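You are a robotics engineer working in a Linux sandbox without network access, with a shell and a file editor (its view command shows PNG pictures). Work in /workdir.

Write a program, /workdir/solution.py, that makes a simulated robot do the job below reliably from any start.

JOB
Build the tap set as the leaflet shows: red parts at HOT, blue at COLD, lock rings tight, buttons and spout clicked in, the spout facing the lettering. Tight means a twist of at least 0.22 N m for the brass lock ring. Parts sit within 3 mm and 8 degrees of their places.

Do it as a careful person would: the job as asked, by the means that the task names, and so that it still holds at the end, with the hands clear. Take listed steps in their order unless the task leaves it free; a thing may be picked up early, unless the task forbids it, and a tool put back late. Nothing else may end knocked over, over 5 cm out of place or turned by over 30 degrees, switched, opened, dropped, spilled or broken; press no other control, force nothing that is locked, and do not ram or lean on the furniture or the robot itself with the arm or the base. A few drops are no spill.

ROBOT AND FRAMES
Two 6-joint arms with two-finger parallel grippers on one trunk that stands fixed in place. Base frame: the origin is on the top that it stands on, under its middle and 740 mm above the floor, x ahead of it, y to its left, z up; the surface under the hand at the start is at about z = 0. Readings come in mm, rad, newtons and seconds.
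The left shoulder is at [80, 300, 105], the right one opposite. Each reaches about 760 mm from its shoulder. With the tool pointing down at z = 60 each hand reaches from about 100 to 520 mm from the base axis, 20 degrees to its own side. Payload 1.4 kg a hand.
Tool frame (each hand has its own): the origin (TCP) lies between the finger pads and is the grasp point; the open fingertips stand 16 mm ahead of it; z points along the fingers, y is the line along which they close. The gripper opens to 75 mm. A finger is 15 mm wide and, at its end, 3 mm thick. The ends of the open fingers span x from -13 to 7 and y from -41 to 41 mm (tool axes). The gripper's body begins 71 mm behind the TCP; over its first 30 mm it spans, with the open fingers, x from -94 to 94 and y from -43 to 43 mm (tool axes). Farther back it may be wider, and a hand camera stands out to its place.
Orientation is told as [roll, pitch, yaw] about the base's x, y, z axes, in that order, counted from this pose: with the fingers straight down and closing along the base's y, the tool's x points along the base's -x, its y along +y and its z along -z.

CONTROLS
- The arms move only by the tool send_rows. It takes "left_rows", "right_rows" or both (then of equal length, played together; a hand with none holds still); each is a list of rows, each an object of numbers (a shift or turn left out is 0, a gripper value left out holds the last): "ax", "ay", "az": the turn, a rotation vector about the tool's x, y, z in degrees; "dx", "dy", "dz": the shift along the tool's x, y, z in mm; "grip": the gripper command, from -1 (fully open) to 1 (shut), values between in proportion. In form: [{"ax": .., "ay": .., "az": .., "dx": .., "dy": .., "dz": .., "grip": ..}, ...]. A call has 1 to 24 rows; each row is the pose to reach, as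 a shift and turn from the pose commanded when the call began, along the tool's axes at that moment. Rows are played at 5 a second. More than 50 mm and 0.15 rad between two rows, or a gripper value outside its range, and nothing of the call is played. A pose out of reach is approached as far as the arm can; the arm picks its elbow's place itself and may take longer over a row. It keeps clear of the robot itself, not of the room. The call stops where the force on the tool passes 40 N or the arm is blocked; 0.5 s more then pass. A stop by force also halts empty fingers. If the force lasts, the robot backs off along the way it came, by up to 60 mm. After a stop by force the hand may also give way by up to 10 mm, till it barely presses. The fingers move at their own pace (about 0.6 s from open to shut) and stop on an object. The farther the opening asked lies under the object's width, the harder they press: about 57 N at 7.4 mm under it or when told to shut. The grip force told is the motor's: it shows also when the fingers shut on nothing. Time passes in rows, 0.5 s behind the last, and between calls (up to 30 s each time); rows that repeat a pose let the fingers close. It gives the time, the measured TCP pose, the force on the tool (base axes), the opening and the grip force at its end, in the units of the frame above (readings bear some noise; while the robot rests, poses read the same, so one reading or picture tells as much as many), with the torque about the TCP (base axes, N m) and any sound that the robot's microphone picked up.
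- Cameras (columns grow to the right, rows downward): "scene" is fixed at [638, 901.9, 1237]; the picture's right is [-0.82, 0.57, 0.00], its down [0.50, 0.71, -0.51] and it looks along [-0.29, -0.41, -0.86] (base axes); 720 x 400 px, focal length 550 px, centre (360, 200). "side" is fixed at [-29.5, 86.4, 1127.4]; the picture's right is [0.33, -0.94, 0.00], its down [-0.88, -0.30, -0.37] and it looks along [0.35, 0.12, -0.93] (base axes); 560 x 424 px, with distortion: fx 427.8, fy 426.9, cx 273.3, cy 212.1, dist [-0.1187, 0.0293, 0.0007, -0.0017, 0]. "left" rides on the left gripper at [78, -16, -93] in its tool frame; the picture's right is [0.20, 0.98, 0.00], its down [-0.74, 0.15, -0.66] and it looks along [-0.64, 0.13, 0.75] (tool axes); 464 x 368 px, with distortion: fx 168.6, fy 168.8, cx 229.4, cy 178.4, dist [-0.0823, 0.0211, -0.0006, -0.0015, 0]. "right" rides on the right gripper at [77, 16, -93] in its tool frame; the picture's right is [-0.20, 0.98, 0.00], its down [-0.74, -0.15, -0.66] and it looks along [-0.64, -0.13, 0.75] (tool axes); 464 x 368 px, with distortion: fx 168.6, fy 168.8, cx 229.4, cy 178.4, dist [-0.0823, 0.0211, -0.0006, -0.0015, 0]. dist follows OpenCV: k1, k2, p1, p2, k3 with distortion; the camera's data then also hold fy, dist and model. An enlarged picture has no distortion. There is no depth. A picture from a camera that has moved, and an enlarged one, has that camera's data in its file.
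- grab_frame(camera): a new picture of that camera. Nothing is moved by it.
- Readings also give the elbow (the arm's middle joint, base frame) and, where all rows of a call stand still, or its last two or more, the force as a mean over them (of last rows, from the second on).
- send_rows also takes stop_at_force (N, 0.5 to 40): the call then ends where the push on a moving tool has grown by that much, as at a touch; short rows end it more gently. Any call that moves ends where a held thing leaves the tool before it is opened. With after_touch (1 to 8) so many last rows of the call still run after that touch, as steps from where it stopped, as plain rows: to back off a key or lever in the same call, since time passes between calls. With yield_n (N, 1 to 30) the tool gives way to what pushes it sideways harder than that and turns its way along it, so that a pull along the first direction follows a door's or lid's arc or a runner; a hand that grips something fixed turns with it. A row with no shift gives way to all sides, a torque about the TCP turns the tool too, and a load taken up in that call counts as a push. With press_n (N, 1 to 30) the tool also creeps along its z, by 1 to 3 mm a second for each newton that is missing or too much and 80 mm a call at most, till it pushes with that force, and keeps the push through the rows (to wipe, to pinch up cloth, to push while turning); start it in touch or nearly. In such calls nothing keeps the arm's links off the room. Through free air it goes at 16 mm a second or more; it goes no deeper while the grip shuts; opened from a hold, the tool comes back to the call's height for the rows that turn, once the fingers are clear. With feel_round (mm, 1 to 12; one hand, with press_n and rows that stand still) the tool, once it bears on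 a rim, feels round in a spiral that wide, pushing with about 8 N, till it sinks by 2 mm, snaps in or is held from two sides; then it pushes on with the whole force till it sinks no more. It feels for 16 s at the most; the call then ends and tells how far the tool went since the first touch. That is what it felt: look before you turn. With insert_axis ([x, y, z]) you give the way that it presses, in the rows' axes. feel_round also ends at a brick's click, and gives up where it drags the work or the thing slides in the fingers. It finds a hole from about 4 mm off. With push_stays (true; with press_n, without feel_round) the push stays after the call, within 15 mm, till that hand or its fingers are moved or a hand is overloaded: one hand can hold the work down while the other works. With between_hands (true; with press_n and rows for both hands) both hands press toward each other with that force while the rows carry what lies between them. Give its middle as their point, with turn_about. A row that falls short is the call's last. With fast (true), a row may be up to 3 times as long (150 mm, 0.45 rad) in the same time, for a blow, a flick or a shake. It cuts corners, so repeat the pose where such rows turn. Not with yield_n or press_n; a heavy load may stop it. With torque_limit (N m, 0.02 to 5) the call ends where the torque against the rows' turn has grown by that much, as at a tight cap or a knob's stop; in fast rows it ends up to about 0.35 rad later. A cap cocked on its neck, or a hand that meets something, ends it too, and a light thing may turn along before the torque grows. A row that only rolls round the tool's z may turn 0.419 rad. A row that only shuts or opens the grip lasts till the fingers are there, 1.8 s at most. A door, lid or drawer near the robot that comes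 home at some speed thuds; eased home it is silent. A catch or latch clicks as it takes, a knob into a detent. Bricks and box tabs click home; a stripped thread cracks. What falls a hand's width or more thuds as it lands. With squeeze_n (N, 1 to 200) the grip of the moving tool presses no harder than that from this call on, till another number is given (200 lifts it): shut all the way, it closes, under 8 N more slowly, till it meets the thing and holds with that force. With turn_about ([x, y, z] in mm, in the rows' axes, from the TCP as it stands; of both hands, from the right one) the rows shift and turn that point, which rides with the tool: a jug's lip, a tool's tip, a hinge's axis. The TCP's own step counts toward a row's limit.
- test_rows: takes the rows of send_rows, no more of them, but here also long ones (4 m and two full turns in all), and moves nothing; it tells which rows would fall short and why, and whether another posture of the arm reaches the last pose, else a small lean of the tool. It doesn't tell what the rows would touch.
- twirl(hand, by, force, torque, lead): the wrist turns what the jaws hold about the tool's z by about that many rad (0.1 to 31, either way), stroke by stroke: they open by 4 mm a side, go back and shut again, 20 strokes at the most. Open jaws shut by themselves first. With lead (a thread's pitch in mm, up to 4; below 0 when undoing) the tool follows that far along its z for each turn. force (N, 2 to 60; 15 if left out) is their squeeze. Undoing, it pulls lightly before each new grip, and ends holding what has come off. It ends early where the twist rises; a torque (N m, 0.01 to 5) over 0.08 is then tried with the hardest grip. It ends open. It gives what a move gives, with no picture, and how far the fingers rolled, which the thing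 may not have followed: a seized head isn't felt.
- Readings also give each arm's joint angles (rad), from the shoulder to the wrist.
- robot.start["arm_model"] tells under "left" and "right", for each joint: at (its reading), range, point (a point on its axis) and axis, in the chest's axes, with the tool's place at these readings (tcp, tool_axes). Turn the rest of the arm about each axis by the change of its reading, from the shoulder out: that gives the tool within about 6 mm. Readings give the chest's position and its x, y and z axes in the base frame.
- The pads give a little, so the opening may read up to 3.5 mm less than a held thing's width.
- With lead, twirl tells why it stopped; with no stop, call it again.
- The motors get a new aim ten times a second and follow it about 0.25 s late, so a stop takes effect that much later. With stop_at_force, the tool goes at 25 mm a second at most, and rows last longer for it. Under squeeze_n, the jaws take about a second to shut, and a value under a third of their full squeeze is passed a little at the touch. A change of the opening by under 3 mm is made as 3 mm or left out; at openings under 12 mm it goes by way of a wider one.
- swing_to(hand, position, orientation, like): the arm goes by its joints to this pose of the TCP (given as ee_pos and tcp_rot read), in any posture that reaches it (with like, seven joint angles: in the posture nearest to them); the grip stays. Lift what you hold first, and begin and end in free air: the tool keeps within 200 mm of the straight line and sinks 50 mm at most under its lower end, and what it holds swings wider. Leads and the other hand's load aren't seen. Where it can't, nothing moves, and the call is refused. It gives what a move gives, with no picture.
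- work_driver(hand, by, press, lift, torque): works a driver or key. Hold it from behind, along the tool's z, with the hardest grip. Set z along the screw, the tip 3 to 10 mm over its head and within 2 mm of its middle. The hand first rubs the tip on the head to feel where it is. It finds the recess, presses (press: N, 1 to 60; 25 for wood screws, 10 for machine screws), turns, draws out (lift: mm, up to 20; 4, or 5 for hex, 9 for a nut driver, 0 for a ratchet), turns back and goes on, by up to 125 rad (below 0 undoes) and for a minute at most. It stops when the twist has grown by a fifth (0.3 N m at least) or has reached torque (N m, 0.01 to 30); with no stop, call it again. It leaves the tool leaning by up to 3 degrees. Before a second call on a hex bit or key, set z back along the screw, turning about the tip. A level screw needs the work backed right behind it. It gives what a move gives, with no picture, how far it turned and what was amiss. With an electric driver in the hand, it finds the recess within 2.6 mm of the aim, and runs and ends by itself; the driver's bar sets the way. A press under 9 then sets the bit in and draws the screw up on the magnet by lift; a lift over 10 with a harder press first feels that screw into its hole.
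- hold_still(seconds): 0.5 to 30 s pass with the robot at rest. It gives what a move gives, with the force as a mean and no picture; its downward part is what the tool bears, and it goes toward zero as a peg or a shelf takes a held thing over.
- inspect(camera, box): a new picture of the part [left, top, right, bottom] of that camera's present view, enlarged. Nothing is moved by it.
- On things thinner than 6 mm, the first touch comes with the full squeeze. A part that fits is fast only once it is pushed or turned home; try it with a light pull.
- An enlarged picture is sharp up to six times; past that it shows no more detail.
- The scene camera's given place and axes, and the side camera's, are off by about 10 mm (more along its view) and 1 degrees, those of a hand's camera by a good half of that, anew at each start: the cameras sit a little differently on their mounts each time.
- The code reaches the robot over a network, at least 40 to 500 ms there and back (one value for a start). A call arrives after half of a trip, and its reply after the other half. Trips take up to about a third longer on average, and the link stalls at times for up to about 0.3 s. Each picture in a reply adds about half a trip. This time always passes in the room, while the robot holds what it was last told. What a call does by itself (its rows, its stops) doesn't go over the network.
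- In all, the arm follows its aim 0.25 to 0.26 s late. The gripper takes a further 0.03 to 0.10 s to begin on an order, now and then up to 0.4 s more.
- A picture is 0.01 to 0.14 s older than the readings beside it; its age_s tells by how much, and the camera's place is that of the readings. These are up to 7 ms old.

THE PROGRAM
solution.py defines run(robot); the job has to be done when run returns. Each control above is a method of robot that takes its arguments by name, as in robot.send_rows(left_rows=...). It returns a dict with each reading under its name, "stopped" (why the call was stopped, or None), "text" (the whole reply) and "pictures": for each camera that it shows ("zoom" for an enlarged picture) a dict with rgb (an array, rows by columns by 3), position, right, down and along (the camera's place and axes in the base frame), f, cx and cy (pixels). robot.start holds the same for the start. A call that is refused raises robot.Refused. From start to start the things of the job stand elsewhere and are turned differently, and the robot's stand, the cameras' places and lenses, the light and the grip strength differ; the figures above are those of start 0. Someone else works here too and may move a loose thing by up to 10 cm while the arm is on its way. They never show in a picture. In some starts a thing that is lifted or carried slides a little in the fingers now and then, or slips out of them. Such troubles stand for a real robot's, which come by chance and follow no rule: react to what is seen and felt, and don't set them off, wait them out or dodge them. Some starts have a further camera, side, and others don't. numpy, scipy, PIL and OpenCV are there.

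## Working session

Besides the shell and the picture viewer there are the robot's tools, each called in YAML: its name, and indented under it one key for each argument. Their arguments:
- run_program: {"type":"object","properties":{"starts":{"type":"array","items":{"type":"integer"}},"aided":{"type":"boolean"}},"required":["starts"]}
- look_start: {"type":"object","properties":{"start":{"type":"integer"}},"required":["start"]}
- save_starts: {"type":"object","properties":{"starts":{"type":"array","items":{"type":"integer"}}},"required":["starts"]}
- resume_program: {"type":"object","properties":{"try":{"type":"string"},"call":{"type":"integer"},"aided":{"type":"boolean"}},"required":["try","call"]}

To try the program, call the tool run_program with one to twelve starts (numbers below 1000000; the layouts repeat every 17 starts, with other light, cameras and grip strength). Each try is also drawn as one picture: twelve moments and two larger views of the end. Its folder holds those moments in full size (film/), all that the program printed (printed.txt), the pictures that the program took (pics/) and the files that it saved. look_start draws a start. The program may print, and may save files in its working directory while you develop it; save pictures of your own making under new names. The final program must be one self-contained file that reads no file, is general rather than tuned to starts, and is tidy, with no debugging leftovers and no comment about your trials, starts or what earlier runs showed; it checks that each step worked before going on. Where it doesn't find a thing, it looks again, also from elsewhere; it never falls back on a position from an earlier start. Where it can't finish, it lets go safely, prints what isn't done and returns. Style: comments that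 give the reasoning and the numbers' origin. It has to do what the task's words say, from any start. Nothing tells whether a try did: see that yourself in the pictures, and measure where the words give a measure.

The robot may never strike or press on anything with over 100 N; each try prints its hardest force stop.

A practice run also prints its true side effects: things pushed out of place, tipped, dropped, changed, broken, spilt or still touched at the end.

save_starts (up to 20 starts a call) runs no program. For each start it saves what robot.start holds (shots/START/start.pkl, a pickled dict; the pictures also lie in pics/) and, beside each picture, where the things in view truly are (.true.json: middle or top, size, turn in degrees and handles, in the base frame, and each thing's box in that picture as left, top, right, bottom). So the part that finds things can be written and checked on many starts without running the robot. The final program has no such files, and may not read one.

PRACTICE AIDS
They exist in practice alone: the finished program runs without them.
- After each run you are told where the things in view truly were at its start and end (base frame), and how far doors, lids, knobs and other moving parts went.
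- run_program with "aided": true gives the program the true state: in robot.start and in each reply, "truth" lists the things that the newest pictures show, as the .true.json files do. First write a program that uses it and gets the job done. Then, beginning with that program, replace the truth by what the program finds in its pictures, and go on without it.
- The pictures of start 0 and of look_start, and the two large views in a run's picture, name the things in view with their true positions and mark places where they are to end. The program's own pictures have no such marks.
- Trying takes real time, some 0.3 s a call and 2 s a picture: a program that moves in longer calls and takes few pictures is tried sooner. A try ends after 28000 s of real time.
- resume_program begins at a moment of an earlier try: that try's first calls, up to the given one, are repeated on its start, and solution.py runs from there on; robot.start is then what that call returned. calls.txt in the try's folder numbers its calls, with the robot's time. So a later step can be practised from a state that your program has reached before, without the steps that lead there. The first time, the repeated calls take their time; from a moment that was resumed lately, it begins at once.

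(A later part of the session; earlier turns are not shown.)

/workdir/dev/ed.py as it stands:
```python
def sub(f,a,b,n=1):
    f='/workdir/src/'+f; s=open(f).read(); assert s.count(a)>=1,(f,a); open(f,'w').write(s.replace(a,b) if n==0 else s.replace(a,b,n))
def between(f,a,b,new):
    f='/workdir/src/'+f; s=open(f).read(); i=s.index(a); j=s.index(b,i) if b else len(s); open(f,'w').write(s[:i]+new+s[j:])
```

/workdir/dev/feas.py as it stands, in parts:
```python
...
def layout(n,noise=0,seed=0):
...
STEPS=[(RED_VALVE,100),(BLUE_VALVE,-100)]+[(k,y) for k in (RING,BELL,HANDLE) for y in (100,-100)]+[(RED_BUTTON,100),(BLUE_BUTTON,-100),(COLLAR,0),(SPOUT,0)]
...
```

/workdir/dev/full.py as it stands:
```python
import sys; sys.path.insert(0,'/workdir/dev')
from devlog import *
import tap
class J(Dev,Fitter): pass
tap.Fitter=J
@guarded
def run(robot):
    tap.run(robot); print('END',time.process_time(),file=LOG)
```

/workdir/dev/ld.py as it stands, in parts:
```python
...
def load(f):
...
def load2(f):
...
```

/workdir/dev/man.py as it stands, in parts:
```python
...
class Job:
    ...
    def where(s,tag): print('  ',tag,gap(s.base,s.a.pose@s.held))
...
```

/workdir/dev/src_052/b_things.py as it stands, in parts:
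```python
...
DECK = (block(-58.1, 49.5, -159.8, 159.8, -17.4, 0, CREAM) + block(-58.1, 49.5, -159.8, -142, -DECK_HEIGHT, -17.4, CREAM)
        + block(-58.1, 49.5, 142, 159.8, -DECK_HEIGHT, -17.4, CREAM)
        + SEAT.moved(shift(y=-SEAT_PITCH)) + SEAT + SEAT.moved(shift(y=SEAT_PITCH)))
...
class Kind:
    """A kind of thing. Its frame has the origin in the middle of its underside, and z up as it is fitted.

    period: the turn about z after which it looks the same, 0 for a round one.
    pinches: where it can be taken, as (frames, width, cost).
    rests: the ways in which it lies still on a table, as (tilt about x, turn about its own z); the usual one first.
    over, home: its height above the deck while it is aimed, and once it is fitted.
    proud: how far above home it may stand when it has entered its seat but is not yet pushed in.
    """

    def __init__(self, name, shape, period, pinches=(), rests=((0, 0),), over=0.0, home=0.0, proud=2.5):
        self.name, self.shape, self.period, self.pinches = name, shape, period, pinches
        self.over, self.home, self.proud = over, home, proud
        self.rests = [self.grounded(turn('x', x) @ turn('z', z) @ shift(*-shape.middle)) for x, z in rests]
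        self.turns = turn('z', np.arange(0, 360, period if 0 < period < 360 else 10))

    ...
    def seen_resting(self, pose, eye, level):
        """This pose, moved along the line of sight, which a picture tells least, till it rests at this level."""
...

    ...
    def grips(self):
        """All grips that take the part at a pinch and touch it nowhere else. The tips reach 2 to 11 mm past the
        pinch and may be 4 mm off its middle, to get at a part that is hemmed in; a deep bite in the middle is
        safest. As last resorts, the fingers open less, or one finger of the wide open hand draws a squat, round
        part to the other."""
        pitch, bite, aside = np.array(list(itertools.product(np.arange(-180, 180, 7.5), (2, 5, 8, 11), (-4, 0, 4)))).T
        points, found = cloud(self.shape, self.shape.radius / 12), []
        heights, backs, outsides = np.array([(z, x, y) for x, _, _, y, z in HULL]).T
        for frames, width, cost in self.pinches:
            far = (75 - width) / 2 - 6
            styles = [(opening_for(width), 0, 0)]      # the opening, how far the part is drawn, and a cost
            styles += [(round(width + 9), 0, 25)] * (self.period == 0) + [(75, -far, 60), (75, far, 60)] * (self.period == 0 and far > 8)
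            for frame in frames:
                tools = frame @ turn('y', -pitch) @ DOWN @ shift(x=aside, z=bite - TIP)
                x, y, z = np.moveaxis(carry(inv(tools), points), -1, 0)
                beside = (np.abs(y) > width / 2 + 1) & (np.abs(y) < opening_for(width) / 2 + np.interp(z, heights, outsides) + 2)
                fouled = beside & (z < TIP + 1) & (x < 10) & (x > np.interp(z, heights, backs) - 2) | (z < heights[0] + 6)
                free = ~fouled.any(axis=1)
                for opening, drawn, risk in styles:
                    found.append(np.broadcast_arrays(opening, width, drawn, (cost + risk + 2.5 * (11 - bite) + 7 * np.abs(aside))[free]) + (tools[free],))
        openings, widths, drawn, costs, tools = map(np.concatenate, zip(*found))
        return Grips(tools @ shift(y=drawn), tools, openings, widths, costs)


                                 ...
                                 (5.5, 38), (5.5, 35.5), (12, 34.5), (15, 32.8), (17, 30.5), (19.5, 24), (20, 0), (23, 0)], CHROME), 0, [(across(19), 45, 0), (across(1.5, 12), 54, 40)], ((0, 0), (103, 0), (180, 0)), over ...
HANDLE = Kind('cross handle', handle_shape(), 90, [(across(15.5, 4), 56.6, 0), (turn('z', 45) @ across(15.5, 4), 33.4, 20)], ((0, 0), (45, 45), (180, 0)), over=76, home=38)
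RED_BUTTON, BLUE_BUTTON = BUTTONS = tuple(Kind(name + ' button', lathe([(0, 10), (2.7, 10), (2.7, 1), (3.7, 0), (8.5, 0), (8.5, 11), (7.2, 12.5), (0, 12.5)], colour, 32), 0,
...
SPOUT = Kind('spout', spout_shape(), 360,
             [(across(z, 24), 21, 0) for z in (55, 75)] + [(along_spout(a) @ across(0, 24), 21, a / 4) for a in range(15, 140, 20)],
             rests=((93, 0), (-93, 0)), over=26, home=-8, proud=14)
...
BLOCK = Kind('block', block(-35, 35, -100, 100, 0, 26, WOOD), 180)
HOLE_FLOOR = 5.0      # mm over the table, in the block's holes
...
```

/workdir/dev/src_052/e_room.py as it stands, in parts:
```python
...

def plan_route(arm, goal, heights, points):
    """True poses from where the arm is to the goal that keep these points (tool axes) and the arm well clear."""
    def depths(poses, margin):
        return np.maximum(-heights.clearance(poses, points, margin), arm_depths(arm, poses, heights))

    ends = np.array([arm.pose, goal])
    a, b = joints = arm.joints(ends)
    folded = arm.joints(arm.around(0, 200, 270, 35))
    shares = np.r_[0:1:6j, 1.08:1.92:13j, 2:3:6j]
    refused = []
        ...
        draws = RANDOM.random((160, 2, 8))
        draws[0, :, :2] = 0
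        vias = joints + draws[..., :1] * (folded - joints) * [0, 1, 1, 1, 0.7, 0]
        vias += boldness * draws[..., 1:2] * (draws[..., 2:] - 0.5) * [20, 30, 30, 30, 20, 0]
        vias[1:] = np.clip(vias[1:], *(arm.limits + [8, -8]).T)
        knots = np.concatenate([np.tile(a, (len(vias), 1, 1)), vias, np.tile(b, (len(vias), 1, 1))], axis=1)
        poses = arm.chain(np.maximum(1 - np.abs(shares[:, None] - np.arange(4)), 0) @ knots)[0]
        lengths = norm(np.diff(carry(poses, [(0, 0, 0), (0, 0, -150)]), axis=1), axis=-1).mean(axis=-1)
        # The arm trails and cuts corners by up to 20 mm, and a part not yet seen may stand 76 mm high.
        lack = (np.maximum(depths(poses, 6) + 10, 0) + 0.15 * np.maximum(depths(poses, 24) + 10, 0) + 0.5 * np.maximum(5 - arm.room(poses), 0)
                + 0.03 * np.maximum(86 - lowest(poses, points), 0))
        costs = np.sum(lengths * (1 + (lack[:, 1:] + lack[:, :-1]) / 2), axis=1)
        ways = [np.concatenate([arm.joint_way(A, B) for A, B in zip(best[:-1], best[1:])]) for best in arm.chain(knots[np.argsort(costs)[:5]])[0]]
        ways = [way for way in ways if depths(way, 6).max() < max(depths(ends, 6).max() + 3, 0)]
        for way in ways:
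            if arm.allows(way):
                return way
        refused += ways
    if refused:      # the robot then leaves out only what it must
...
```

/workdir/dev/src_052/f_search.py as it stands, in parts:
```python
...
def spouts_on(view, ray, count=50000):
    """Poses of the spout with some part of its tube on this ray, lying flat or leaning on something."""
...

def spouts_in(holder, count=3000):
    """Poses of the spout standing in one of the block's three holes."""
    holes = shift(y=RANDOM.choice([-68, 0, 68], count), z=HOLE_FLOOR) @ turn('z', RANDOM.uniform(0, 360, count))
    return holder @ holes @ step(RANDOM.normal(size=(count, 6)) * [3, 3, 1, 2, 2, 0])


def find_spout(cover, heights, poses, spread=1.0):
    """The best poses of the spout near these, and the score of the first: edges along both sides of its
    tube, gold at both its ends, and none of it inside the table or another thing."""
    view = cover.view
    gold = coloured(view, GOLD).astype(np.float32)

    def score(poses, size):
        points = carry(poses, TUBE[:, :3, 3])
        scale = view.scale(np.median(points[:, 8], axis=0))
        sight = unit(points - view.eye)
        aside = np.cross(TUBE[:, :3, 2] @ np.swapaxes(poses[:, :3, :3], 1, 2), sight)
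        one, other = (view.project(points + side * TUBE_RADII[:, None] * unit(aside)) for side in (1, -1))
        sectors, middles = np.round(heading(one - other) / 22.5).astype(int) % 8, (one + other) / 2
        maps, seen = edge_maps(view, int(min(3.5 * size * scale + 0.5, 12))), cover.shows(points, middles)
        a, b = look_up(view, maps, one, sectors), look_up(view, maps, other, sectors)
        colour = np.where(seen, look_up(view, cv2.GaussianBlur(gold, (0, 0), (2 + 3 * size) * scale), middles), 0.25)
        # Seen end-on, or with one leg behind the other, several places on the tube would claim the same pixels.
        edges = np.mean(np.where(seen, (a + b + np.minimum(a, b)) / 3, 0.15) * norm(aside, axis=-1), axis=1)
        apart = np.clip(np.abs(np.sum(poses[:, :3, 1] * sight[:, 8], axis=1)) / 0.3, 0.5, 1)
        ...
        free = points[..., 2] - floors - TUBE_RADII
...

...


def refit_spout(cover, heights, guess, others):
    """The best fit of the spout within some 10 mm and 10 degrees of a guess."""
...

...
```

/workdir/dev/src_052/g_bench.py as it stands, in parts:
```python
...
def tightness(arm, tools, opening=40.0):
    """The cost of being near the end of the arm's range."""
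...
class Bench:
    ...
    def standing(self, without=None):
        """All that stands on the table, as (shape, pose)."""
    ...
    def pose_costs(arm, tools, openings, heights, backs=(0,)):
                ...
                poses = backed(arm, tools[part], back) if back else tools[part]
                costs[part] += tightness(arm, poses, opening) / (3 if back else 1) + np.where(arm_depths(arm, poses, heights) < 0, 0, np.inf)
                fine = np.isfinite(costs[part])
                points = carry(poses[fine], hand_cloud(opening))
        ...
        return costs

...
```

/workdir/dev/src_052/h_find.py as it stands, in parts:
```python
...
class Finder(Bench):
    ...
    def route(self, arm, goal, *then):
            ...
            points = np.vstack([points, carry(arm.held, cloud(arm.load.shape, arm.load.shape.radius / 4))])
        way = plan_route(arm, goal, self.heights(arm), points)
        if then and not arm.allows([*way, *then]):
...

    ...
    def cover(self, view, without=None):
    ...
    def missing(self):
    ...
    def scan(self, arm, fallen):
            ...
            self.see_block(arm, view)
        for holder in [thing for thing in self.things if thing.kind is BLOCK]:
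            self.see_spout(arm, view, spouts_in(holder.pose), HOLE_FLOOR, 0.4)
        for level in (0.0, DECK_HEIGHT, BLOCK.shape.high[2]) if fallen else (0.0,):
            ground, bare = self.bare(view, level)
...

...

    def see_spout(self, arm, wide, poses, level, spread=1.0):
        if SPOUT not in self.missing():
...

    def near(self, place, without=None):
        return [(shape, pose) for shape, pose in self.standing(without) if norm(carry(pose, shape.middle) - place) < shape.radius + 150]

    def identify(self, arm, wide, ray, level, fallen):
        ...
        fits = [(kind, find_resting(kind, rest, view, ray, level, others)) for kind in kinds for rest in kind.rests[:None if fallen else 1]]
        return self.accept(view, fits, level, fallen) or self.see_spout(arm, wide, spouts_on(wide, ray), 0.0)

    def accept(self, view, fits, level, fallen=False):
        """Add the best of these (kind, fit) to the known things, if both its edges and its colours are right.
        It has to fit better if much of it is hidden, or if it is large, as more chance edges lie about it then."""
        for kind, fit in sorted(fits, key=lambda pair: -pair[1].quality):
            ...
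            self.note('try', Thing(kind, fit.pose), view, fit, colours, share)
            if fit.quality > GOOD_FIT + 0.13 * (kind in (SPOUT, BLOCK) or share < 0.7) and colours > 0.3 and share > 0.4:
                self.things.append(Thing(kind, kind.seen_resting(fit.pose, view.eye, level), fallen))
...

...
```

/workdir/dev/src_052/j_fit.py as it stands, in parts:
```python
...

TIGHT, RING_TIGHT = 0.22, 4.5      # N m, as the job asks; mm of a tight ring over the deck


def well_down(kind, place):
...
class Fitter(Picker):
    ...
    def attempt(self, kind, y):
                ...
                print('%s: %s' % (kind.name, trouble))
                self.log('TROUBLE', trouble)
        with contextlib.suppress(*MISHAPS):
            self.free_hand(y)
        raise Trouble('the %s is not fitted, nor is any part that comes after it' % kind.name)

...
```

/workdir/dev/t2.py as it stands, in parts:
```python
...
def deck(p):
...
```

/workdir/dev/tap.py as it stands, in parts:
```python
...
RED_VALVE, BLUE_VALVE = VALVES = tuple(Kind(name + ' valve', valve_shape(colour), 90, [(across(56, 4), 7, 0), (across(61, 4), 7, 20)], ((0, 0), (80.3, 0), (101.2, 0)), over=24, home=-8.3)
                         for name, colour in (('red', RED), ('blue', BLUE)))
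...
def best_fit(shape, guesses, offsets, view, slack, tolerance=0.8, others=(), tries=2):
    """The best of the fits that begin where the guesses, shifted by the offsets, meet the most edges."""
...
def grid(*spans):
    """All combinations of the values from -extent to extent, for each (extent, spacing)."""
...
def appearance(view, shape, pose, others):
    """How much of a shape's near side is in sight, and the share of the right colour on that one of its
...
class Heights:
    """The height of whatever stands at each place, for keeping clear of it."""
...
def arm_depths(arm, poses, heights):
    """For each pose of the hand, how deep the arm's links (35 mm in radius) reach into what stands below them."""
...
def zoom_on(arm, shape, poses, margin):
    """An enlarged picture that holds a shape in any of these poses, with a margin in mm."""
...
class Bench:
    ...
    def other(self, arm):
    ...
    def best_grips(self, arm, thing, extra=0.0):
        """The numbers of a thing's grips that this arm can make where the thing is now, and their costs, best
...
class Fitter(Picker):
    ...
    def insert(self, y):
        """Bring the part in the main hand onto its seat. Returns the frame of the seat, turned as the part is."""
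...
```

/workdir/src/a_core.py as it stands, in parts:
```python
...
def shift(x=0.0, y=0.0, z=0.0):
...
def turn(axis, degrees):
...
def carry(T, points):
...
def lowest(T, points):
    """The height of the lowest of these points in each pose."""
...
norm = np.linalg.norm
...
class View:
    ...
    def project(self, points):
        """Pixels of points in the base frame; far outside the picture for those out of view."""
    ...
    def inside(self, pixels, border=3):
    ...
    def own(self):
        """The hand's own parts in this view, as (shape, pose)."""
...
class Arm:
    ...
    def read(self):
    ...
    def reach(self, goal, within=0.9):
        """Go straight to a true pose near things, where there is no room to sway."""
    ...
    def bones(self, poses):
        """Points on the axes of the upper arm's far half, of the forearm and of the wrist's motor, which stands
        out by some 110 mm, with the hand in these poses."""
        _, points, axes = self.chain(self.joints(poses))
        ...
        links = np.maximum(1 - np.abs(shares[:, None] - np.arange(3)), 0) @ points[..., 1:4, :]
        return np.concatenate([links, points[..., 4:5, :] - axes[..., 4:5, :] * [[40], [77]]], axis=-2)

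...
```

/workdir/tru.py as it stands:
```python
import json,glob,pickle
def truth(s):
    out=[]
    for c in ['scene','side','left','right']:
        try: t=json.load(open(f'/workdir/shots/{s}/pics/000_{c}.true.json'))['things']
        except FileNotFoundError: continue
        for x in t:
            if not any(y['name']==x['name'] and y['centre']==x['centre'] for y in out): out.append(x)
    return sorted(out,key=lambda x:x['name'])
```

```bash
cd /workdir && python3 - <<'E'
import sys; sys.path.insert(0,'dev')
from ed import *
sub('a_core.py','[[40], [77]]','[[33], [66]]')
sub('a_core.py','out by some 110 mm','out by some 100 mm')
sub('g_bench.py','''                costs[part] += tightness(arm, poses, opening) / (3 if back else 1) + np.where(arm_depths(arm, poses, heights) < 0, 0, np.inf)
''','''                sunk = arm_depths(arm, poses, heights)      # the links are rounder than their model
                costs[part] += tightness(arm, poses, opening) / (3 if back else 1) + np.where(sunk < 10, 8 * np.maximum(sunk + 3, 0), np.inf)
''')
sub('b_things.py','''    pinches: where it can be taken, as (frames, width, cost).
''','''    pinches: where it can be taken, as (frames, width, cost).
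    least_bite: how far past a pinch the fingertips have to reach.
''')
sub('b_things.py','''over=0.0, home=0.0, proud=2.5):
        self.name, self.shape, self.period, self.pinches = name, shape, period, pinches
        self.over, self.home, self.proud = over, home, proud
''','''over=0.0, home=0.0, proud=2.5, least_bite=2):
        self.name, self.shape, self.period, self.pinches = name, shape, period, pinches
        self.over, self.home, self.proud, self.least_bite = over, home, proud, least_bite
''')
sub('b_things.py','(2, 5, 8, 11), (-4, 0, 4)','np.linspace(self.least_bite, 11, 4), (-4, 0, 4)')
sub('b_things.py','over=76, home=38)','over=76, home=38, least_bite=5)')
between('f_search.py','def spouts_in(','def find_spout(','''def find_standing(holder, view, others):
    """The best fit of the spout standing in one of the block's three holes, where it leans a little to its nozzle."""
    holes = holder @ shift(y=[-68, 0, 68], z=HOLE_FLOOR)
    guesses = (holes[:, None] @ turn('z', np.arange(0, 360, 5)) @ turn('y', -2)).reshape(-1, 4, 4)
    return best_fit(SPOUT.shape, guesses, grid((8, 2), (8, 2), (8, 8)), view, [3, 3, 3, 1.5, 1.5, 5], 1.5, others, tries=4)


''')
sub('h_find.py','''        for holder in [thing for thing in self.things if thing.kind is BLOCK]:
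            self.see_spout(arm, view, spouts_in(holder.pose), HOLE_FLOOR, 0.4)
''','''        for holder in [thing for thing in self.things if thing.kind is BLOCK and SPOUT in self.missing()]:
            self.see_standing(arm, view, holder.pose)
''')
between('h_find.py','    def see_spout(','    def near(','''    def see_standing(self, arm, wide, holder):
        others = self.near(holder[:3, 3])
        fit = find_standing(holder, wide, others)
        self.log('standing', fit.quality)
        if fit.quality > 0.25 and wide.inside(wide.project(carry(fit.pose, SPOUT.shape.middle))):
            view = zoom_on(arm, SPOUT.shape, fit.pose, 20)
            self.accept(view, [(SPOUT, find_standing(holder, view, others))], HOLE_FLOOR)

    def see_lying(self, arm, wide, ray):
        if SPOUT not in self.missing():
            return False
        heights = Heights(self.standing())
        poses, score = find_spout(self.cover(wide), heights, spouts_on(wide, ray))
        self.log('spout score', score)
        if score < 0.4 or not wide.inside(wide.project(carry(poses[0], SPOUT.shape.middle))):
            return False
        view = zoom_on(arm, SPOUT.shape, poses[0], 15)
        return self.accept(view, [(SPOUT, refit_spout(self.cover(view), heights, poses[0], self.near(poses[0, :3, 3])))], 0.0)

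''')
sub('h_find.py','self.see_spout(arm, wide, spouts_on(wide, ray), 0.0)','self.see_lying(arm, wide, ray)')
E
python3 dev/build.py; grep -n "between" -A6 dev/ed.py | head -12; cat > /tmp/w/stand2.py <<'E'
import sys,glob,time,re; sys.path.insert(0,'/workdir/dev')
from ld import *
from tru import truth
for run in sys.argv[1:]:
    n=int(run.split('start')[1]); T={t['name']:t for t in truth(n%17)}
    F=pickle.load(open(f'/workdir/runs/{run}/found.pkl','rb')); blk=[p for k,p in F[1] if k=='block']
    log=open(f'/workdir/runs/{run}/log.txt').read().split('STEP')[0]
    for num in re.findall(r'#(\d+) try spout',log):
        D,v=load2(f'/workdir/runs/{run}/{int(num):03d}.pkl')
        if norm((carry(D['pose'],SPOUT.shape.middle)-T['silver spout']['centre'])[:2])>45: continue
        others=[(BLOCK.shape,blk[0]),(DECK,D['deck'])]
        t=time.process_time(); fit=find_standing(blk[0],v,others)
        share,col=appearance(v,SPOUT.shape,fit.pose,others+v.own())
        p=SPOUT.seen_resting(fit.pose,v.eye,HOLE_FLOOR)
        print(run,num,'old %.2f q %.2f share %.2f col %.2f'%(D['q'],fit.quality,share,col),'err',(carry(p,SPOUT.shape.middle)-T['silver spout']['centre']).round(),'%.1fs'%(time.process_time()-t))
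E
export OMP_NUM_THREADS=1; (python3 /tmp/w/stand2.py 052_start49 052_start66 048_start15 048_start32 > /tmp/w/a.txt & python3 /tmp/w/stand2.py 045_start22 045_start26 040_start5 052_start54 > /tmp/w/b.txt; wait); cat /tmp/w/a.txt /tmp/w/b.txt
```

```text
3:def between(f,a,b,new):
4-    f='/workdir/src/'+f; s=open(f).read(); i=s.index(a); j=s.index(b,i) if b else len(s); open(f,'w').write(s[:i]+new+s[j:])
052_start49 40 old 0.27 q 0.56 share 0.88 col 0.11 err [ 2.  2. -0.] 0.8s
052_start49 49 old 0.26 q 0.54 share 0.88 col 0.17 err [ 2.  2. -0.] 0.7s
052_start49 54 old 0.25 q 0.55 share 0.88 col 0.17 err [ 2.  2. -0.] 0.7s
052_start49 63 old 0.42 q 0.59 share 0.75 col 0.86 err [-3. 11. -4.] 0.7s
052_start49 97 old 0.44 q 0.57 share 0.87 col 0.70 err [-1.  1. -3.] 0.7s
052_start49 142 old 0.39 q 0.59 share 0.85 col 0.81 err [ 2. -2. -4.] 0.8s
052_start49 145 old 0.29 q 0.57 share 0.86 col 0.81 err [ 1. -1. -4.] 0.8s
052_start49 147 old 0.28 q 0.59 share 0.85 col 0.82 err [ 2. -2. -4.] 0.9s
052_start49 149 old 0.21 q 0.60 share 0.85 col 0.80 err [ 0.  0. -3.] 0.8s
052_start49 158 old 0.50 q 0.50 share 0.82 col 0.83 err [ 5.  6. -3.] 0.8s
052_start66 53 old 0.61 q 0.56 share 0.85 col 0.65 err [ 1.  3. -3.] 0.6s
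048_start15 73 old 0.43 q 0.41 share 0.43 col 0.77 err [20. 85. -4.] 0.6s
048_start15 96 old 0.22 q 0.60 share 0.84 col 1.00 err [ 2.  3. -6.] 0.6s
048_start15 100 old 0.65 q 0.59 share 0.97 col 0.66 err [ 3.  3. -3.] 0.7s
048_start32 38 old 0.30 q 0.54 share 0.98 col 0.73 err [ 2.  0. -2.] 0.6s
048_start32 47 old 0.30 q 0.50 share 0.93 col 0.72 err [ 3. -0. -3.] 0.6s
048_start32 52 old 0.28 q 0.56 share 0.96 col 0.73 err [ 3.  0. -3.] 0.6s
048_start32 79 old 0.18 q 0.66 share 0.45 col 0.95 err [ 1.  1. -3.] 0.5s
048_start32 83 old 0.62 q 0.52 share 0.96 col 0.76 err [ 5.  6. -3.] 0.6s
045_start22 20 old 0.58 q 0.50 share 0.97 col 0.77 err [ 3.  1. -3.] 0.8s
045_start26 41 old 0.25 q 0.63 share 0.67 col 0.68 err [ 6.  3. -3.] 0.8s
045_start26 44 old 0.30 q 0.67 share 0.67 col 0.67 err [ 6.  2. -3.] 0.9s
045_start26 47 old 0.33 q 0.66 share 0.68 col 0.66 err [ 7.  2. -3.] 0.9s
045_start26 50 old 0.30 q 0.65 share 0.67 col 0.67 err [ 6.  2. -3.] 0.9s
045_start26 68 old 0.43 q 0.65 share 0.89 col 0.67 err [ 1.  0. -2.] 0.7s
045_start26 70 old 0.30 q 0.65 share 0.89 col 0.67 err [ 1.  0. -3.] 0.8s
045_start26 72 old 0.30 q 0.63 share 0.88 col 0.67 err [ 1.  0. -3.] 0.8s
045_start26 74 old 0.31 q 0.65 share 0.89 col 0.68 err [ 1.  0. -2.] 0.7s
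045_start26 76 old 0.31 q 0.64 share 0.88 col 0.68 err [ 1.  0. -2.] 0.8s
045_start26 82 old 0.37 q 0.63 share 0.85 col 0.80 err [-0. -0. -2.] 1.0s
045_start26 118 old 0.57 q 0.60 share 0.94 col 0.71 err [ 3. -1. -3.] 0.7s
040_start5 37 old 0.66 q 0.21 share 0.18 col 0.94 err [ 7. 94. -0.] 0.5s
052_start54 40 old 0.14 q 0.16 share 0.46 col 0.41 err [26. 72. 25.] 0.7s
052_start54 43 old 0.14 q 0.14 share 0.52 col 0.51 err [26. 72. 25.] 0.6s
052_start54 49 old 0.64 q 0.21 share 0.42 col 0.00 err [-69.  59.  26.] 0.5s
```

```bash
cd /workdir && python3 - <<'E'
import sys; sys.path.insert(0,'dev')
from ed import *
sub('f_search.py','[3, 3, 3, 1.5, 1.5, 5], 1.5, others, tries=4)','[3, 3, 3, 3, 3, 5], 1.5, others, tries=4)')
sub('h_find.py','''        It has to fit better if much of it is hidden, or if it is large, as more chance edges lie about it then."""''','''        It has to fit better if much of it is hidden, or if it is large and lies free, as chance edges then do more."""''')
sub('h_find.py','(kind in (SPOUT, BLOCK) or share < 0.7)','(kind in (SPOUT, BLOCK) and not level or share < 0.7)')
sub('e_room.py','def plan_route(arm, goal, heights, points):\n    """True poses from where the arm is to the goal that keep these points (tool axes) and the arm well clear."""','def plan_route(arm, goal, heights, points, unseen):\n    """True poses from where the arm is to the goal that keep these points (tool axes) and the arm well clear, also\n    of parts not yet seen, which may stand \'unseen\' mm high."""')
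sub('e_room.py','        # The arm trails and cuts corners by up to 20 mm, and a part not yet seen may stand 76 mm high.\n','        # The arm trails and cuts corners by up to 20 mm.\n')
sub('e_room.py','np.maximum(86 - lowest(poses, points), 0)','np.maximum(unseen + 10 - lowest(poses, points), 0)')
sub('h_find.py','plan_route(arm, goal, self.heights(arm), points)','plan_route(arm, goal, self.heights(arm), points, (SPOUT if SPOUT in self.missing() else RED_VALVE).shape.high[2])')
E
python3 dev/build.py; export OMP_NUM_THREADS=1; (python3 /tmp/w/stand2.py 052_start49 052_start66 048_start32 045_start22 | awk '{printf "%s/%s ",$4,$6}' > /tmp/w/a.txt & python3 dev/feas.py 0 15 0 3 5 9 > /tmp/w/b.txt; wait); cat /tmp/w/a.txt; echo; cat /tmp/w/b.txt
```

```text
0.27/0.55 0.26/0.54 0.25/0.55 0.42/0.58 0.44/0.55 0.39/0.59 0.29/0.58 0.28/0.59 0.21/0.60 0.50/0.49 0.61/0.56 0.30/0.53 0.30/0.49 0.28/0.56 0.18/0.61 0.62/0.52 0.58/0.49 
15 [ 241. -198.] red va: h30/inf> 8|blue v: 14|lock r: 86|lock r: h87/inf> 21|bell c: 5|bell c: 4|cross : 188|cross : 8|red bu: 36|blue b: 176|collar: 64|spout: 24 44s
0 [288. 200.] red va: 7|blue v: 13|lock r: 20|lock r: 32|bell c: 187|bell c: 26|cross : 9|cross : 86|red bu: 139|blue b: 36|collar: 140|spout: 103 40s
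3 [340. 249.] red va: 64|blue v: 25|lock r: 33|lock r: 26|bell c: 15|bell c: 13|cross : 61|cross : h35/143> 23|red bu: 33|blue b: 45|collar: 21|spout: 114 20s
5 [ 340. -299.] red va: 11|blue v: 58|lock r: 37|lock r: 21|bell c: 30|bell c: 15|cross : 62|cross : 62|red bu: 39|blue b: 133|collar: 110|spout: 27 30s
9 [ 340. -200.] red va: 29|blue v: 61|lock r: h53/114> 30|lock r: 35|bell c: 17|bell c: 28|cross : 49|cross : 7|red bu: 39|blue b: 50|collar: 21|spout: 59 21s
```

```bash
cd /workdir && cat > /tmp/w/early.py <<'E'
import sys; sys.path.insert(0,'/workdir/dev')
from feas import *
for n in map(int,sys.argv[1:]):
    j=layout(n); early={}
    for t in j.things:
        if t.kind in (BLOCK,LEAFLET): continue
        early[id(t)]=[(j.best_grips(a,t)[1][:1].tolist() or [np.inf])[0] for a in (j.main,j.other(j.main))]
    out=[]
    for k,y in STEPS:
        c=[t for t in j.things if t.kind is k and not t.fitted]
        if not c: continue
        t=min(c,key=lambda t:norm(t.middle-(j.deck@shift(y=y))[:3,3]))
        late=[(j.best_grips(a,t)[1][:1].tolist() or [np.inf])[0] for a in (j.main,j.other(j.main))]
        if min(late)>70: out.append('%s %s early %.0f late %.0f'%(k.name,gap(j.deck,t.pose)[:2].round(),min(early[id(t)]),min(late)))
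        t.pose,t.fitted=j.deck@shift(y=y,z=k.home if k is not RING else 4.5),True
    print(n,' | '.join(out),flush=True)
E
export OMP_NUM_THREADS=1; (python3 /tmp/w/early.py 0 1 2 3 4 5 6 7 8 > /tmp/w/a.txt & python3 /tmp/w/early.py 9 10 11 12 13 14 15 16 > /tmp/w/b.txt; wait); cat /tmp/w/a.txt /tmp/w/b.txt
```

```text
0 bell cover [-92. 100.] early 160 late 160 | red button [-169.  179.] early 142 late 113 | collar [326. 278.] early 112 late 112
1 red button [-71.   9.] early 144 late 105
2 
3 spout [ 91. 155.] early 72 late 72
4 
5 blue button [-74.  74.] early 149 late 100
6 
7 
8 
9 
10 
11 cross handle [ 162. -406.] early 100 late 100 | blue button [-71. -23.] early 260 late 260
12 
13 
14 
15 cross handle [ 81. -62.] early 31 late 145 | blue button [-82. -40.] early 145 late 128
16 red valve [293. 334.] early 82 late 82
```

```bash
cd /workdir && python3 - <<'E'
import sys; sys.path.insert(0,'dev')
from ed import *
sub('j_fit.py','''TIGHT, RING_TIGHT = 0.22, 4.5      # N m, as the job asks; mm of a tight ring over the deck
''','''TIGHT, RING_TIGHT = 0.22, 4.5      # N m, as the job asks; mm of a tight ring over the deck
PATIENCE = 4000      # s after which a step that has failed is not tried again; the job takes a third of that
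''')
sub('j_fit.py','''                self.log('TROUBLE', trouble)
''','''                self.log('TROUBLE', trouble)
                if self.link.readings['clock'] > PATIENCE:
                    break
''')
E
python3 dev/build.py; sed -i 's/^tap.Fitter=J/tap.Fitter=J; tap.PATIENCE=2400/' dev/full.py; cp dev/full.py solution.py
```

```text
(no output)
```

run_program:
  starts: [49,66,83,56,60,52,53,55]
  aided: true

```text
start 49: the program ran to its end; ended at 1572 s after 934 calls; force stops 0; side effects: none; picture: runs/053_start49/film.png
truly, at the start (base frame, mm): red valve middle [218.0, 205.0, 38.0], turned 20.0 degrees; silver bell cover middle [217.0, -433.0, 19.0], turned 169.0 degrees; gold cross handle middle [87.0, -626.0, 11.0], turned -61.0 degrees; blue valve middle [9.0, -122.0, 38.0], turned 21.0 degrees; silver bell cover middle [244.0, -559.0, 19.0], turned 166.0 degrees; gold cross handle middle [322.0, -260.0, 11.0], turned -133.0 degrees; gold spout collar middle [378.0, 91.0, 7.0], turned 115.0 degrees; brass lock ring middle [-19.0, 207.0, 8.0], turned 46.0 degrees; red button middle [122.0, -127.0, 6.0], turned 16.0 degrees; brass lock ring middle [162.0, 180.0, 8.0], turned 62.0 degrees; blue button middle [159.0, -238.0, 6.0], turned 140.0 degrees; silver spout middle [262.0, -9.0, 72.0], turned -2.0 degrees; tap set leaflet middle [517.0, -198.0, 133.0], turned -95.0 degrees; valve block middle [199.0, 33.0, 13.0], turned -92.0 degrees
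truly, at the end (base frame, mm): red valve middle [238.0, -100.0, 86.0], turned 90.0 degrees; silver bell cover middle [238.0, -100.0, 75.0], turned -81.0 degrees; gold cross handle middle [239.0, -300.0, 105.0], turned 0.0 degrees; blue valve middle [239.0, -300.0, 86.0], turned 0.0 degrees; silver bell cover middle [239.0, -300.0, 75.0], turned -138.0 degrees; gold cross handle middle [239.0, -100.0, 105.0], turned 90.0 degrees; gold spout collar middle [239.0, -199.0, 63.0], turned -163.0 degrees; brass lock ring middle [239.0, -300.0, 69.0], turned 92.0 degrees; red button middle [238.0, -100.0, 122.0], turned -14.0 degrees; brass lock ring middle [239.0, -100.0, 69.0], turned -22.0 degrees; blue button middle [239.0, -300.0, 122.0], turned 138.0 degrees; silver spout middle [202.0, -200.0, 116.0], turned -89.0 degrees; valve block middle [200.0, 32.0, 13.0], turned -93.0 degrees
lock ring: the lock ring is not where it was
The tap set is built.

start 66: the program ran to its end; ended at 1430 s after 928 calls; force stops 0; side effects: none; picture: runs/053_start66/film.png
truly, at the start (base frame, mm): red valve middle [218.0, 205.0, 38.0], turned 20.0 degrees; silver bell cover middle [217.0, -433.0, 19.0], turned 169.0 degrees; gold cross handle middle [87.0, -626.0, 11.0], turned -61.0 degrees; blue valve middle [9.0, -122.0, 38.0], turned 21.0 degrees; silver bell cover middle [244.0, -559.0, 19.0], turned 166.0 degrees; gold cross handle middle [322.0, -260.0, 11.0], turned -133.0 degrees; gold spout collar middle [378.0, 91.0, 7.0], turned 115.0 degrees; brass lock ring middle [-19.0, 207.0, 8.0], turned 46.0 degrees; red button middle [122.0, -127.0, 6.0], turned 16.0 degrees; brass lock ring middle [162.0, 180.0, 8.0], turned 62.0 degrees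; blue button middle [159.0, -238.0, 6.0], turned 140.0 degrees; silver spout middle [262.0, -9.0, 72.0], turned -2.0 degrees; tap set leaflet middle [517.0, -198.0, 133.0], turned -95.0 degrees; valve block middle [199.0, 33.0, 13.0], turned -92.0 degrees
truly, at the end (base frame, mm): red valve middle [239.0, -100.0, 86.0], turned -179.0 degrees; silver bell cover middle [239.0, -101.0, 75.0], turned -79.0 degrees; gold cross handle middle [239.0, -300.0, 105.0], turned 0.0 degrees; blue valve middle [239.0, -300.0, 86.0], turned 1.0 degrees; silver bell cover middle [240.0, -300.0, 75.0], turned -138.0 degrees; gold cross handle middle [239.0, -100.0, 105.0], turned 90.0 degrees; gold spout collar middle [239.0, -200.0, 63.0], turned 77.0 degrees; brass lock ring middle [239.0, -300.0, 69.0], turned 97.0 degrees; red button middle [239.0, -100.0, 122.0], turned -9.0 degrees; brass lock ring middle [239.0, -100.0, 69.0], turned 5.0 degrees; blue button middle [239.0, -300.0, 122.0], turned 149.0 degrees; silver spout middle [202.0, -200.0, 116.0], turned -90.0 degrees; valve block middle [199.0, 33.0, 13.0], turned -92.0 degrees
The tap set is built.

start 83: the program ran to its end; ended at 1567 s after 863 calls; force stops 0; side effects: none; picture: runs/053_start83/film.png
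truly, at the start (base frame, mm): red valve middle [218.0, 205.0, 38.0], turned 20.0 degrees; silver bell cover middle [217.0, -433.0, 19.0], turned 169.0 degrees; gold cross handle middle [87.0, -626.0, 11.0], turned -61.0 degrees; blue valve middle [9.0, -122.0, 38.0], turned 21.0 degrees; silver bell cover middle [244.0, -559.0, 19.0], turned 166.0 degrees; gold cross handle middle [322.0, -260.0, 11.0], turned -133.0 degrees; gold spout collar middle [378.0, 91.0, 7.0], turned 115.0 degrees; brass lock ring middle [-19.0, 207.0, 8.0], turned 46.0 degrees; red button middle [122.0, -127.0, 6.0], turned 16.0 degrees; brass lock ring middle [162.0, 180.0, 8.0], turned 62.0 degrees; blue button middle [159.0, -238.0, 6.0], turned 140.0 degrees; silver spout middle [262.0, -9.0, 72.0], turned -2.0 degrees; tap set leaflet middle [518.0, -198.0, 133.0], turned -95.0 degrees; valve block middle [199.0, 33.0, 13.0], turned -92.0 degrees
truly, at the end (base frame, mm): red valve middle [239.0, -100.0, 86.0], turned 92.0 degrees; silver bell cover middle [239.0, -100.0, 75.0], turned -30.0 degrees; gold cross handle middle [238.0, -300.0, 105.0], turned 0.0 degrees; blue valve middle [238.0, -300.0, 86.0], turned 0.0 degrees; silver bell cover middle [239.0, -300.0, 75.0], turned -140.0 degrees; gold cross handle middle [239.0, -100.0, 105.0], turned 91.0 degrees; gold spout collar middle [239.0, -201.0, 63.0], turned 77.0 degrees; brass lock ring middle [239.0, -300.0, 69.0], turned -124.0 degrees; red button middle [239.0, -100.0, 122.0], turned -14.0 degrees; brass lock ring middle [239.0, -100.0, 69.0], turned 3.0 degrees; blue button middle [238.0, -300.0, 122.0], turned 9.0 degrees; silver spout middle [202.0, -200.0, 116.0], turned -90.0 degrees; valve block middle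 [199.0, 33.0, 13.0], turned -92.0 degrees
bell cover: the bell cover is not where it was
The tap set is built.

start 56: the program ran to its end; ended at 1362 s after 758 calls; force stops 0; side effects: none; picture: runs/053_start56/film.png
truly, at the start (base frame, mm): red valve middle [218.0, -254.0, 38.0], turned 57.0 degrees; silver bell cover middle [461.0, -582.0, 19.0], turned -175.0 degrees; gold cross handle middle [427.0, -686.0, 11.0], turned 18.0 degrees; blue valve middle [272.0, -299.0, 38.0], turned 105.0 degrees; silver bell cover middle [295.0, -681.0, 19.0], turned 1.0 degrees; gold cross handle middle [119.0, -426.0, 11.0], turned 139.0 degrees; gold spout collar middle [491.0, 47.0, 7.0], turned 152.0 degrees; brass lock ring middle [121.0, 89.0, 8.0], turned 89.0 degrees; red button middle [209.0, -193.0, 6.0], turned -142.0 degrees; brass lock ring middle [292.0, 103.0, 8.0], turned -18.0 degrees; blue button middle [266.0, -226.0, 6.0], turned -48.0 degrees; silver spout middle [361.0, -78.0, 72.0], turned -10.0 degrees; tap set leaflet middle [609.0, -268.0, 133.0], turned -69.0 degrees; valve block middle [304.0, -27.0, 13.0], turned -100.0 degrees
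truly, at the end (base frame, mm): red valve middle [339.0, -200.0, 86.0], turned 0.0 degrees; silver bell cover middle [339.0, -201.0, 75.0], turned -119.0 degrees; gold cross handle middle [339.0, -400.0, 105.0], turned 90.0 degrees; silver bell cover middle [339.0, -400.0, 75.0], turned 41.0 degrees; gold cross handle middle [339.0, -200.0, 105.0], turned 90.0 degrees; gold spout collar middle [339.0, -300.0, 63.0], turned 151.0 degrees; brass lock ring middle [339.0, -400.0, 69.0], turned -27.0 degrees; red button middle [339.0, -200.0, 122.0], turned 106.0 degrees; brass lock ring middle [339.0, -200.0, 69.0], turned 15.0 degrees; blue button middle [339.0, -400.0, 122.0], turned -57.0 degrees; silver spout middle [302.0, -299.0, 116.0], turned -91.0 degrees; valve block middle [303.0, -28.0, 13.0], turned -100.0 degrees
The tap set is built.

start 60: the program ran to its end; ended at 1635 s after 982 calls; force stops 0; side effects: none; picture: runs/053_start60/film.png
truly, at the start (base frame, mm): red valve middle [261.0, -187.0, 38.0], turned 1.0 degrees; silver bell cover middle [449.0, -361.0, 19.0], turned -124.0 degrees; gold cross handle middle [550.0, -463.0, 11.0], turned 132.0 degrees; blue valve middle [102.0, -189.0, 38.0], turned 64.0 degrees; silver bell cover middle [257.0, -371.0, 19.0], turned 154.0 degrees; gold cross handle middle [315.0, -525.0, 11.0], turned -31.0 degrees; gold spout collar middle [155.0, 18.0, 7.0], turned 132.0 degrees; brass lock ring middle [168.0, 145.0, 8.0], turned 111.0 degrees; red button middle [174.0, -146.0, 6.0], turned -51.0 degrees; brass lock ring middle [356.0, 196.0, 8.0], turned 148.0 degrees; blue button middle [176.0, -287.0, 6.0], turned 173.0 degrees; silver spout middle [403.0, -6.0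, 72.0], turned 2.0 degrees; tap set leaflet middle [639.0, -134.0, 133.0], turned -101.0 degrees; valve block middle [337.0, 31.0, 13.0], turned -88.0 degrees
truly, at the end (base frame, mm): red valve middle [339.0, -100.0, 86.0], turned 0.0 degrees; silver bell cover middle [339.0, -300.0, 75.0], turned 156.0 degrees; gold cross handle middle [339.0, -100.0, 105.0], turned 179.0 degrees; blue valve middle [339.0, -300.0, 86.0], turned 179.0 degrees; silver bell cover middle [339.0, -99.0, 75.0], turned 162.0 degrees; gold cross handle middle [339.0, -300.0, 105.0], turned -90.0 degrees; gold spout collar middle [340.0, -200.0, 63.0], turned 75.0 degrees; brass lock ring middle [339.0, -100.0, 69.0], turned 49.0 degrees; red button middle [339.0, -100.0, 122.0], turned -51.0 degrees; brass lock ring middle [339.0, -300.0, 69.0], turned 108.0 degrees; blue button middle [339.0, -300.0, 122.0], turned -80.0 degrees; silver spout middle [302.0, -201.0, 116.0], turned -89.0 degrees; valve block middle [340.0, 31.0, 13.0], turned -89.0 degrees
lock ring: the lock ring is not where it was
spout: the spout is not seen on its seat
The tap set is built.

start 52: the program ran to its end; ended at 1467 s after 914 calls; force stops 0; side effects: none; picture: runs/053_start52/film.png
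truly, at the start (base frame, mm): red valve middle [265.0, -119.0, 38.0], turned 97.0 degrees; silver bell cover middle [320.0, -497.0, 19.0], turned -30.0 degrees; gold cross handle middle [148.0, -547.0, 11.0], turned -168.0 degrees; blue valve middle [149.0, -157.0, 38.0], turned 38.0 degrees; silver bell cover middle [231.0, -293.0, 19.0], turned -81.0 degrees; gold cross handle middle [492.0, -636.0, 11.0], turned 34.0 degrees; gold spout collar middle [514.0, 209.0, 7.0], turned 43.0 degrees; brass lock ring middle [249.0, 191.0, 8.0], turned -28.0 degrees; red button middle [267.0, -191.0, 6.0], turned 16.0 degrees; brass lock ring middle [377.0, 182.0, 8.0], turned 83.0 degrees; blue button middle [194.0, -221.0, 6.0], turned 89.0 degrees; silver spout middle [497.0, 65.0, 14.0], turned 90.0 degrees; tap set leaflet middle [618.0, -321.0, 133.0], turned -93.0 degrees; valve block middle [344.0, 55.0, 13.0], turned -90.0 degrees
truly, at the end (base frame, mm): red valve middle [339.0, -100.0, 86.0], turned 90.0 degrees; silver bell cover middle [339.0, -300.0, 75.0], turned -67.0 degrees; gold cross handle middle [338.0, -100.0, 105.0], turned -90.0 degrees; blue valve middle [339.0, -300.0, 86.0], turned 0.0 degrees; silver bell cover middle [339.0, -100.0, 75.0], turned 100.0 degrees; gold cross handle middle [339.0, -301.0, 105.0], turned 90.0 degrees; gold spout collar middle [339.0, -200.0, 63.0], turned -140.0 degrees; brass lock ring middle [339.0, -300.0, 69.0], turned -163.0 degrees; red button middle [339.0, -100.0, 122.0], turned 57.0 degrees; brass lock ring middle [339.0, -100.0, 69.0], turned -157.0 degrees; blue button middle [339.0, -300.0, 122.0], turned 98.0 degrees; silver spout middle [302.0, -200.0, 116.0], turned -90.0 degrees; valve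 block middle [344.0, 55.0, 13.0], turned -90.0 degrees
lock ring: the right arm stopped: stopped in row 6 (right hand): the held thing left the tool; the commanded pose is now the measured one
collar: the right arm stopped: stopped in row 5 (right hand): the held thing left the tool; the commanded pose is now the measured one
The tap set is built.

start 53: the program ran to its end; ended at 1438 s after 829 calls; force stops 0; side effects: none; picture: runs/053_start53/film.png
truly, at the start (base frame, mm): red valve middle [414.0, -231.0, 38.0], turned 102.0 degrees; silver bell cover middle [412.0, -366.0, 19.0], turned 167.0 degrees; gold cross handle middle [357.0, -628.0, 11.0], turned -65.0 degrees; blue valve middle [547.0, -23.0, 38.0], turned 53.0 degrees; silver bell cover middle [209.0, -473.0, 19.0], turned -22.0 degrees; gold cross handle middle [325.0, -510.0, 11.0], turned 129.0 degrees; gold spout collar middle [439.0, 106.0, 7.0], turned 33.0 degrees; brass lock ring middle [158.0, 73.0, 8.0], turned 178.0 degrees; red button middle [121.0, -145.0, 6.0], turned -156.0 degrees; brass lock ring middle [329.0, 184.0, 8.0], turned -18.0 degrees; blue button middle [182.0, -374.0, 6.0], turned 32.0 degrees; silver spout middle [348.0, -60.0, 25.0], turned -60.0 degrees; valve block middle [252.0, -11.0, 13.0], turned -86.0 degrees; tap set leaflet middle [591.0, -320.0, 133.0], turned -91.0 degrees
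truly, at the end (base frame, mm): red valve middle [339.0, -200.0, 86.0], turned 92.0 degrees; silver bell cover middle [339.0, -200.0, 75.0], turned 85.0 degrees; gold cross handle middle [339.0, -400.0, 105.0], turned 0.0 degrees; blue valve middle [339.0, -400.0, 86.0], turned -1.0 degrees; silver bell cover middle [338.0, -400.0, 75.0], turned 3.0 degrees; gold cross handle middle [339.0, -199.0, 105.0], turned 90.0 degrees; gold spout collar middle [340.0, -301.0, 63.0], turned 7.0 degrees; brass lock ring middle [339.0, -200.0, 69.0], turned 22.0 degrees; red button middle [339.0, -200.0, 122.0], turned -170.0 degrees; brass lock ring middle [339.0, -400.0, 69.0], turned -166.0 degrees; blue button middle [339.0, -400.0, 122.0], turned 82.0 degrees; silver spout middle [302.0, -300.0, 116.0], turned -90.0 degrees; valve block middle [251.0, -11.0, 13.0], turned -86.0 degrees
cross handle: the right arm stopped: stopped in row 6 (right hand): the held thing left the tool; the commanded pose is now the measured one
The tap set is built.

start 55: the program ran to its end; ended at 1209 s after 796 calls; force stops 0; side effects: none; picture: runs/053_start55/film.png
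truly, at the start (base frame, mm): red valve middle [378.0, 172.0, 38.0], turned -134.0 degrees; silver bell cover middle [155.0, -507.0, 19.0], turned 120.0 degrees; gold cross handle middle [506.0, -594.0, 11.0], turned 55.0 degrees; blue valve middle [252.0, -388.0, 38.0], turned 50.0 degrees; silver bell cover middle [315.0, -556.0, 19.0], turned 134.0 degrees; gold cross handle middle [311.0, -679.0, 11.0], turned -101.0 degrees; gold spout collar middle [177.0, 60.0, 7.0], turned -168.0 degrees; brass lock ring middle [189.0, 136.0, 8.0], turned -95.0 degrees; red button middle [145.0, -206.0, 6.0], turned -70.0 degrees; brass lock ring middle [354.0, 55.0, 8.0], turned -17.0 degrees; blue button middle [253.0, -213.0, 6.0], turned -129.0 degrees; silver spout middle [476.0, 8.0, 14.0], turned 50.0 degrees; tap set leaflet middle [629.0, -317.0, 133.0], turned -89.0 degrees; valve block middle [353.0, -33.0, 13.0], turned -86.0 degrees
truly, at the end (base frame, mm): red valve middle [339.0, -200.0, 86.0], turned 178.0 degrees; silver bell cover middle [339.0, -401.0, 75.0], turned 168.0 degrees; gold cross handle middle [340.0, -200.0, 105.0], turned 90.0 degrees; blue valve middle [339.0, -400.0, 86.0], turned 90.0 degrees; silver bell cover middle [340.0, -200.0, 75.0], turned -175.0 degrees; gold cross handle middle [339.0, -401.0, 105.0], turned -90.0 degrees; gold spout collar middle [339.0, -301.0, 63.0], turned 120.0 degrees; brass lock ring middle [339.0, -400.0, 69.0], turned 163.0 degrees; red button middle [339.0, -200.0, 122.0], turned -54.0 degrees; brass lock ring middle [339.0, -200.0, 69.0], turned -75.0 degrees; blue button middle [339.0, -400.0, 122.0], turned -150.0 degrees; silver spout middle [302.0, -299.0, 116.0], turned -91.0 degrees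; valve block middle [353.0, -33.0, 13.0], turned -86.0 degrees
lock ring: the lock ring is not where it was
The tap set is built.
```

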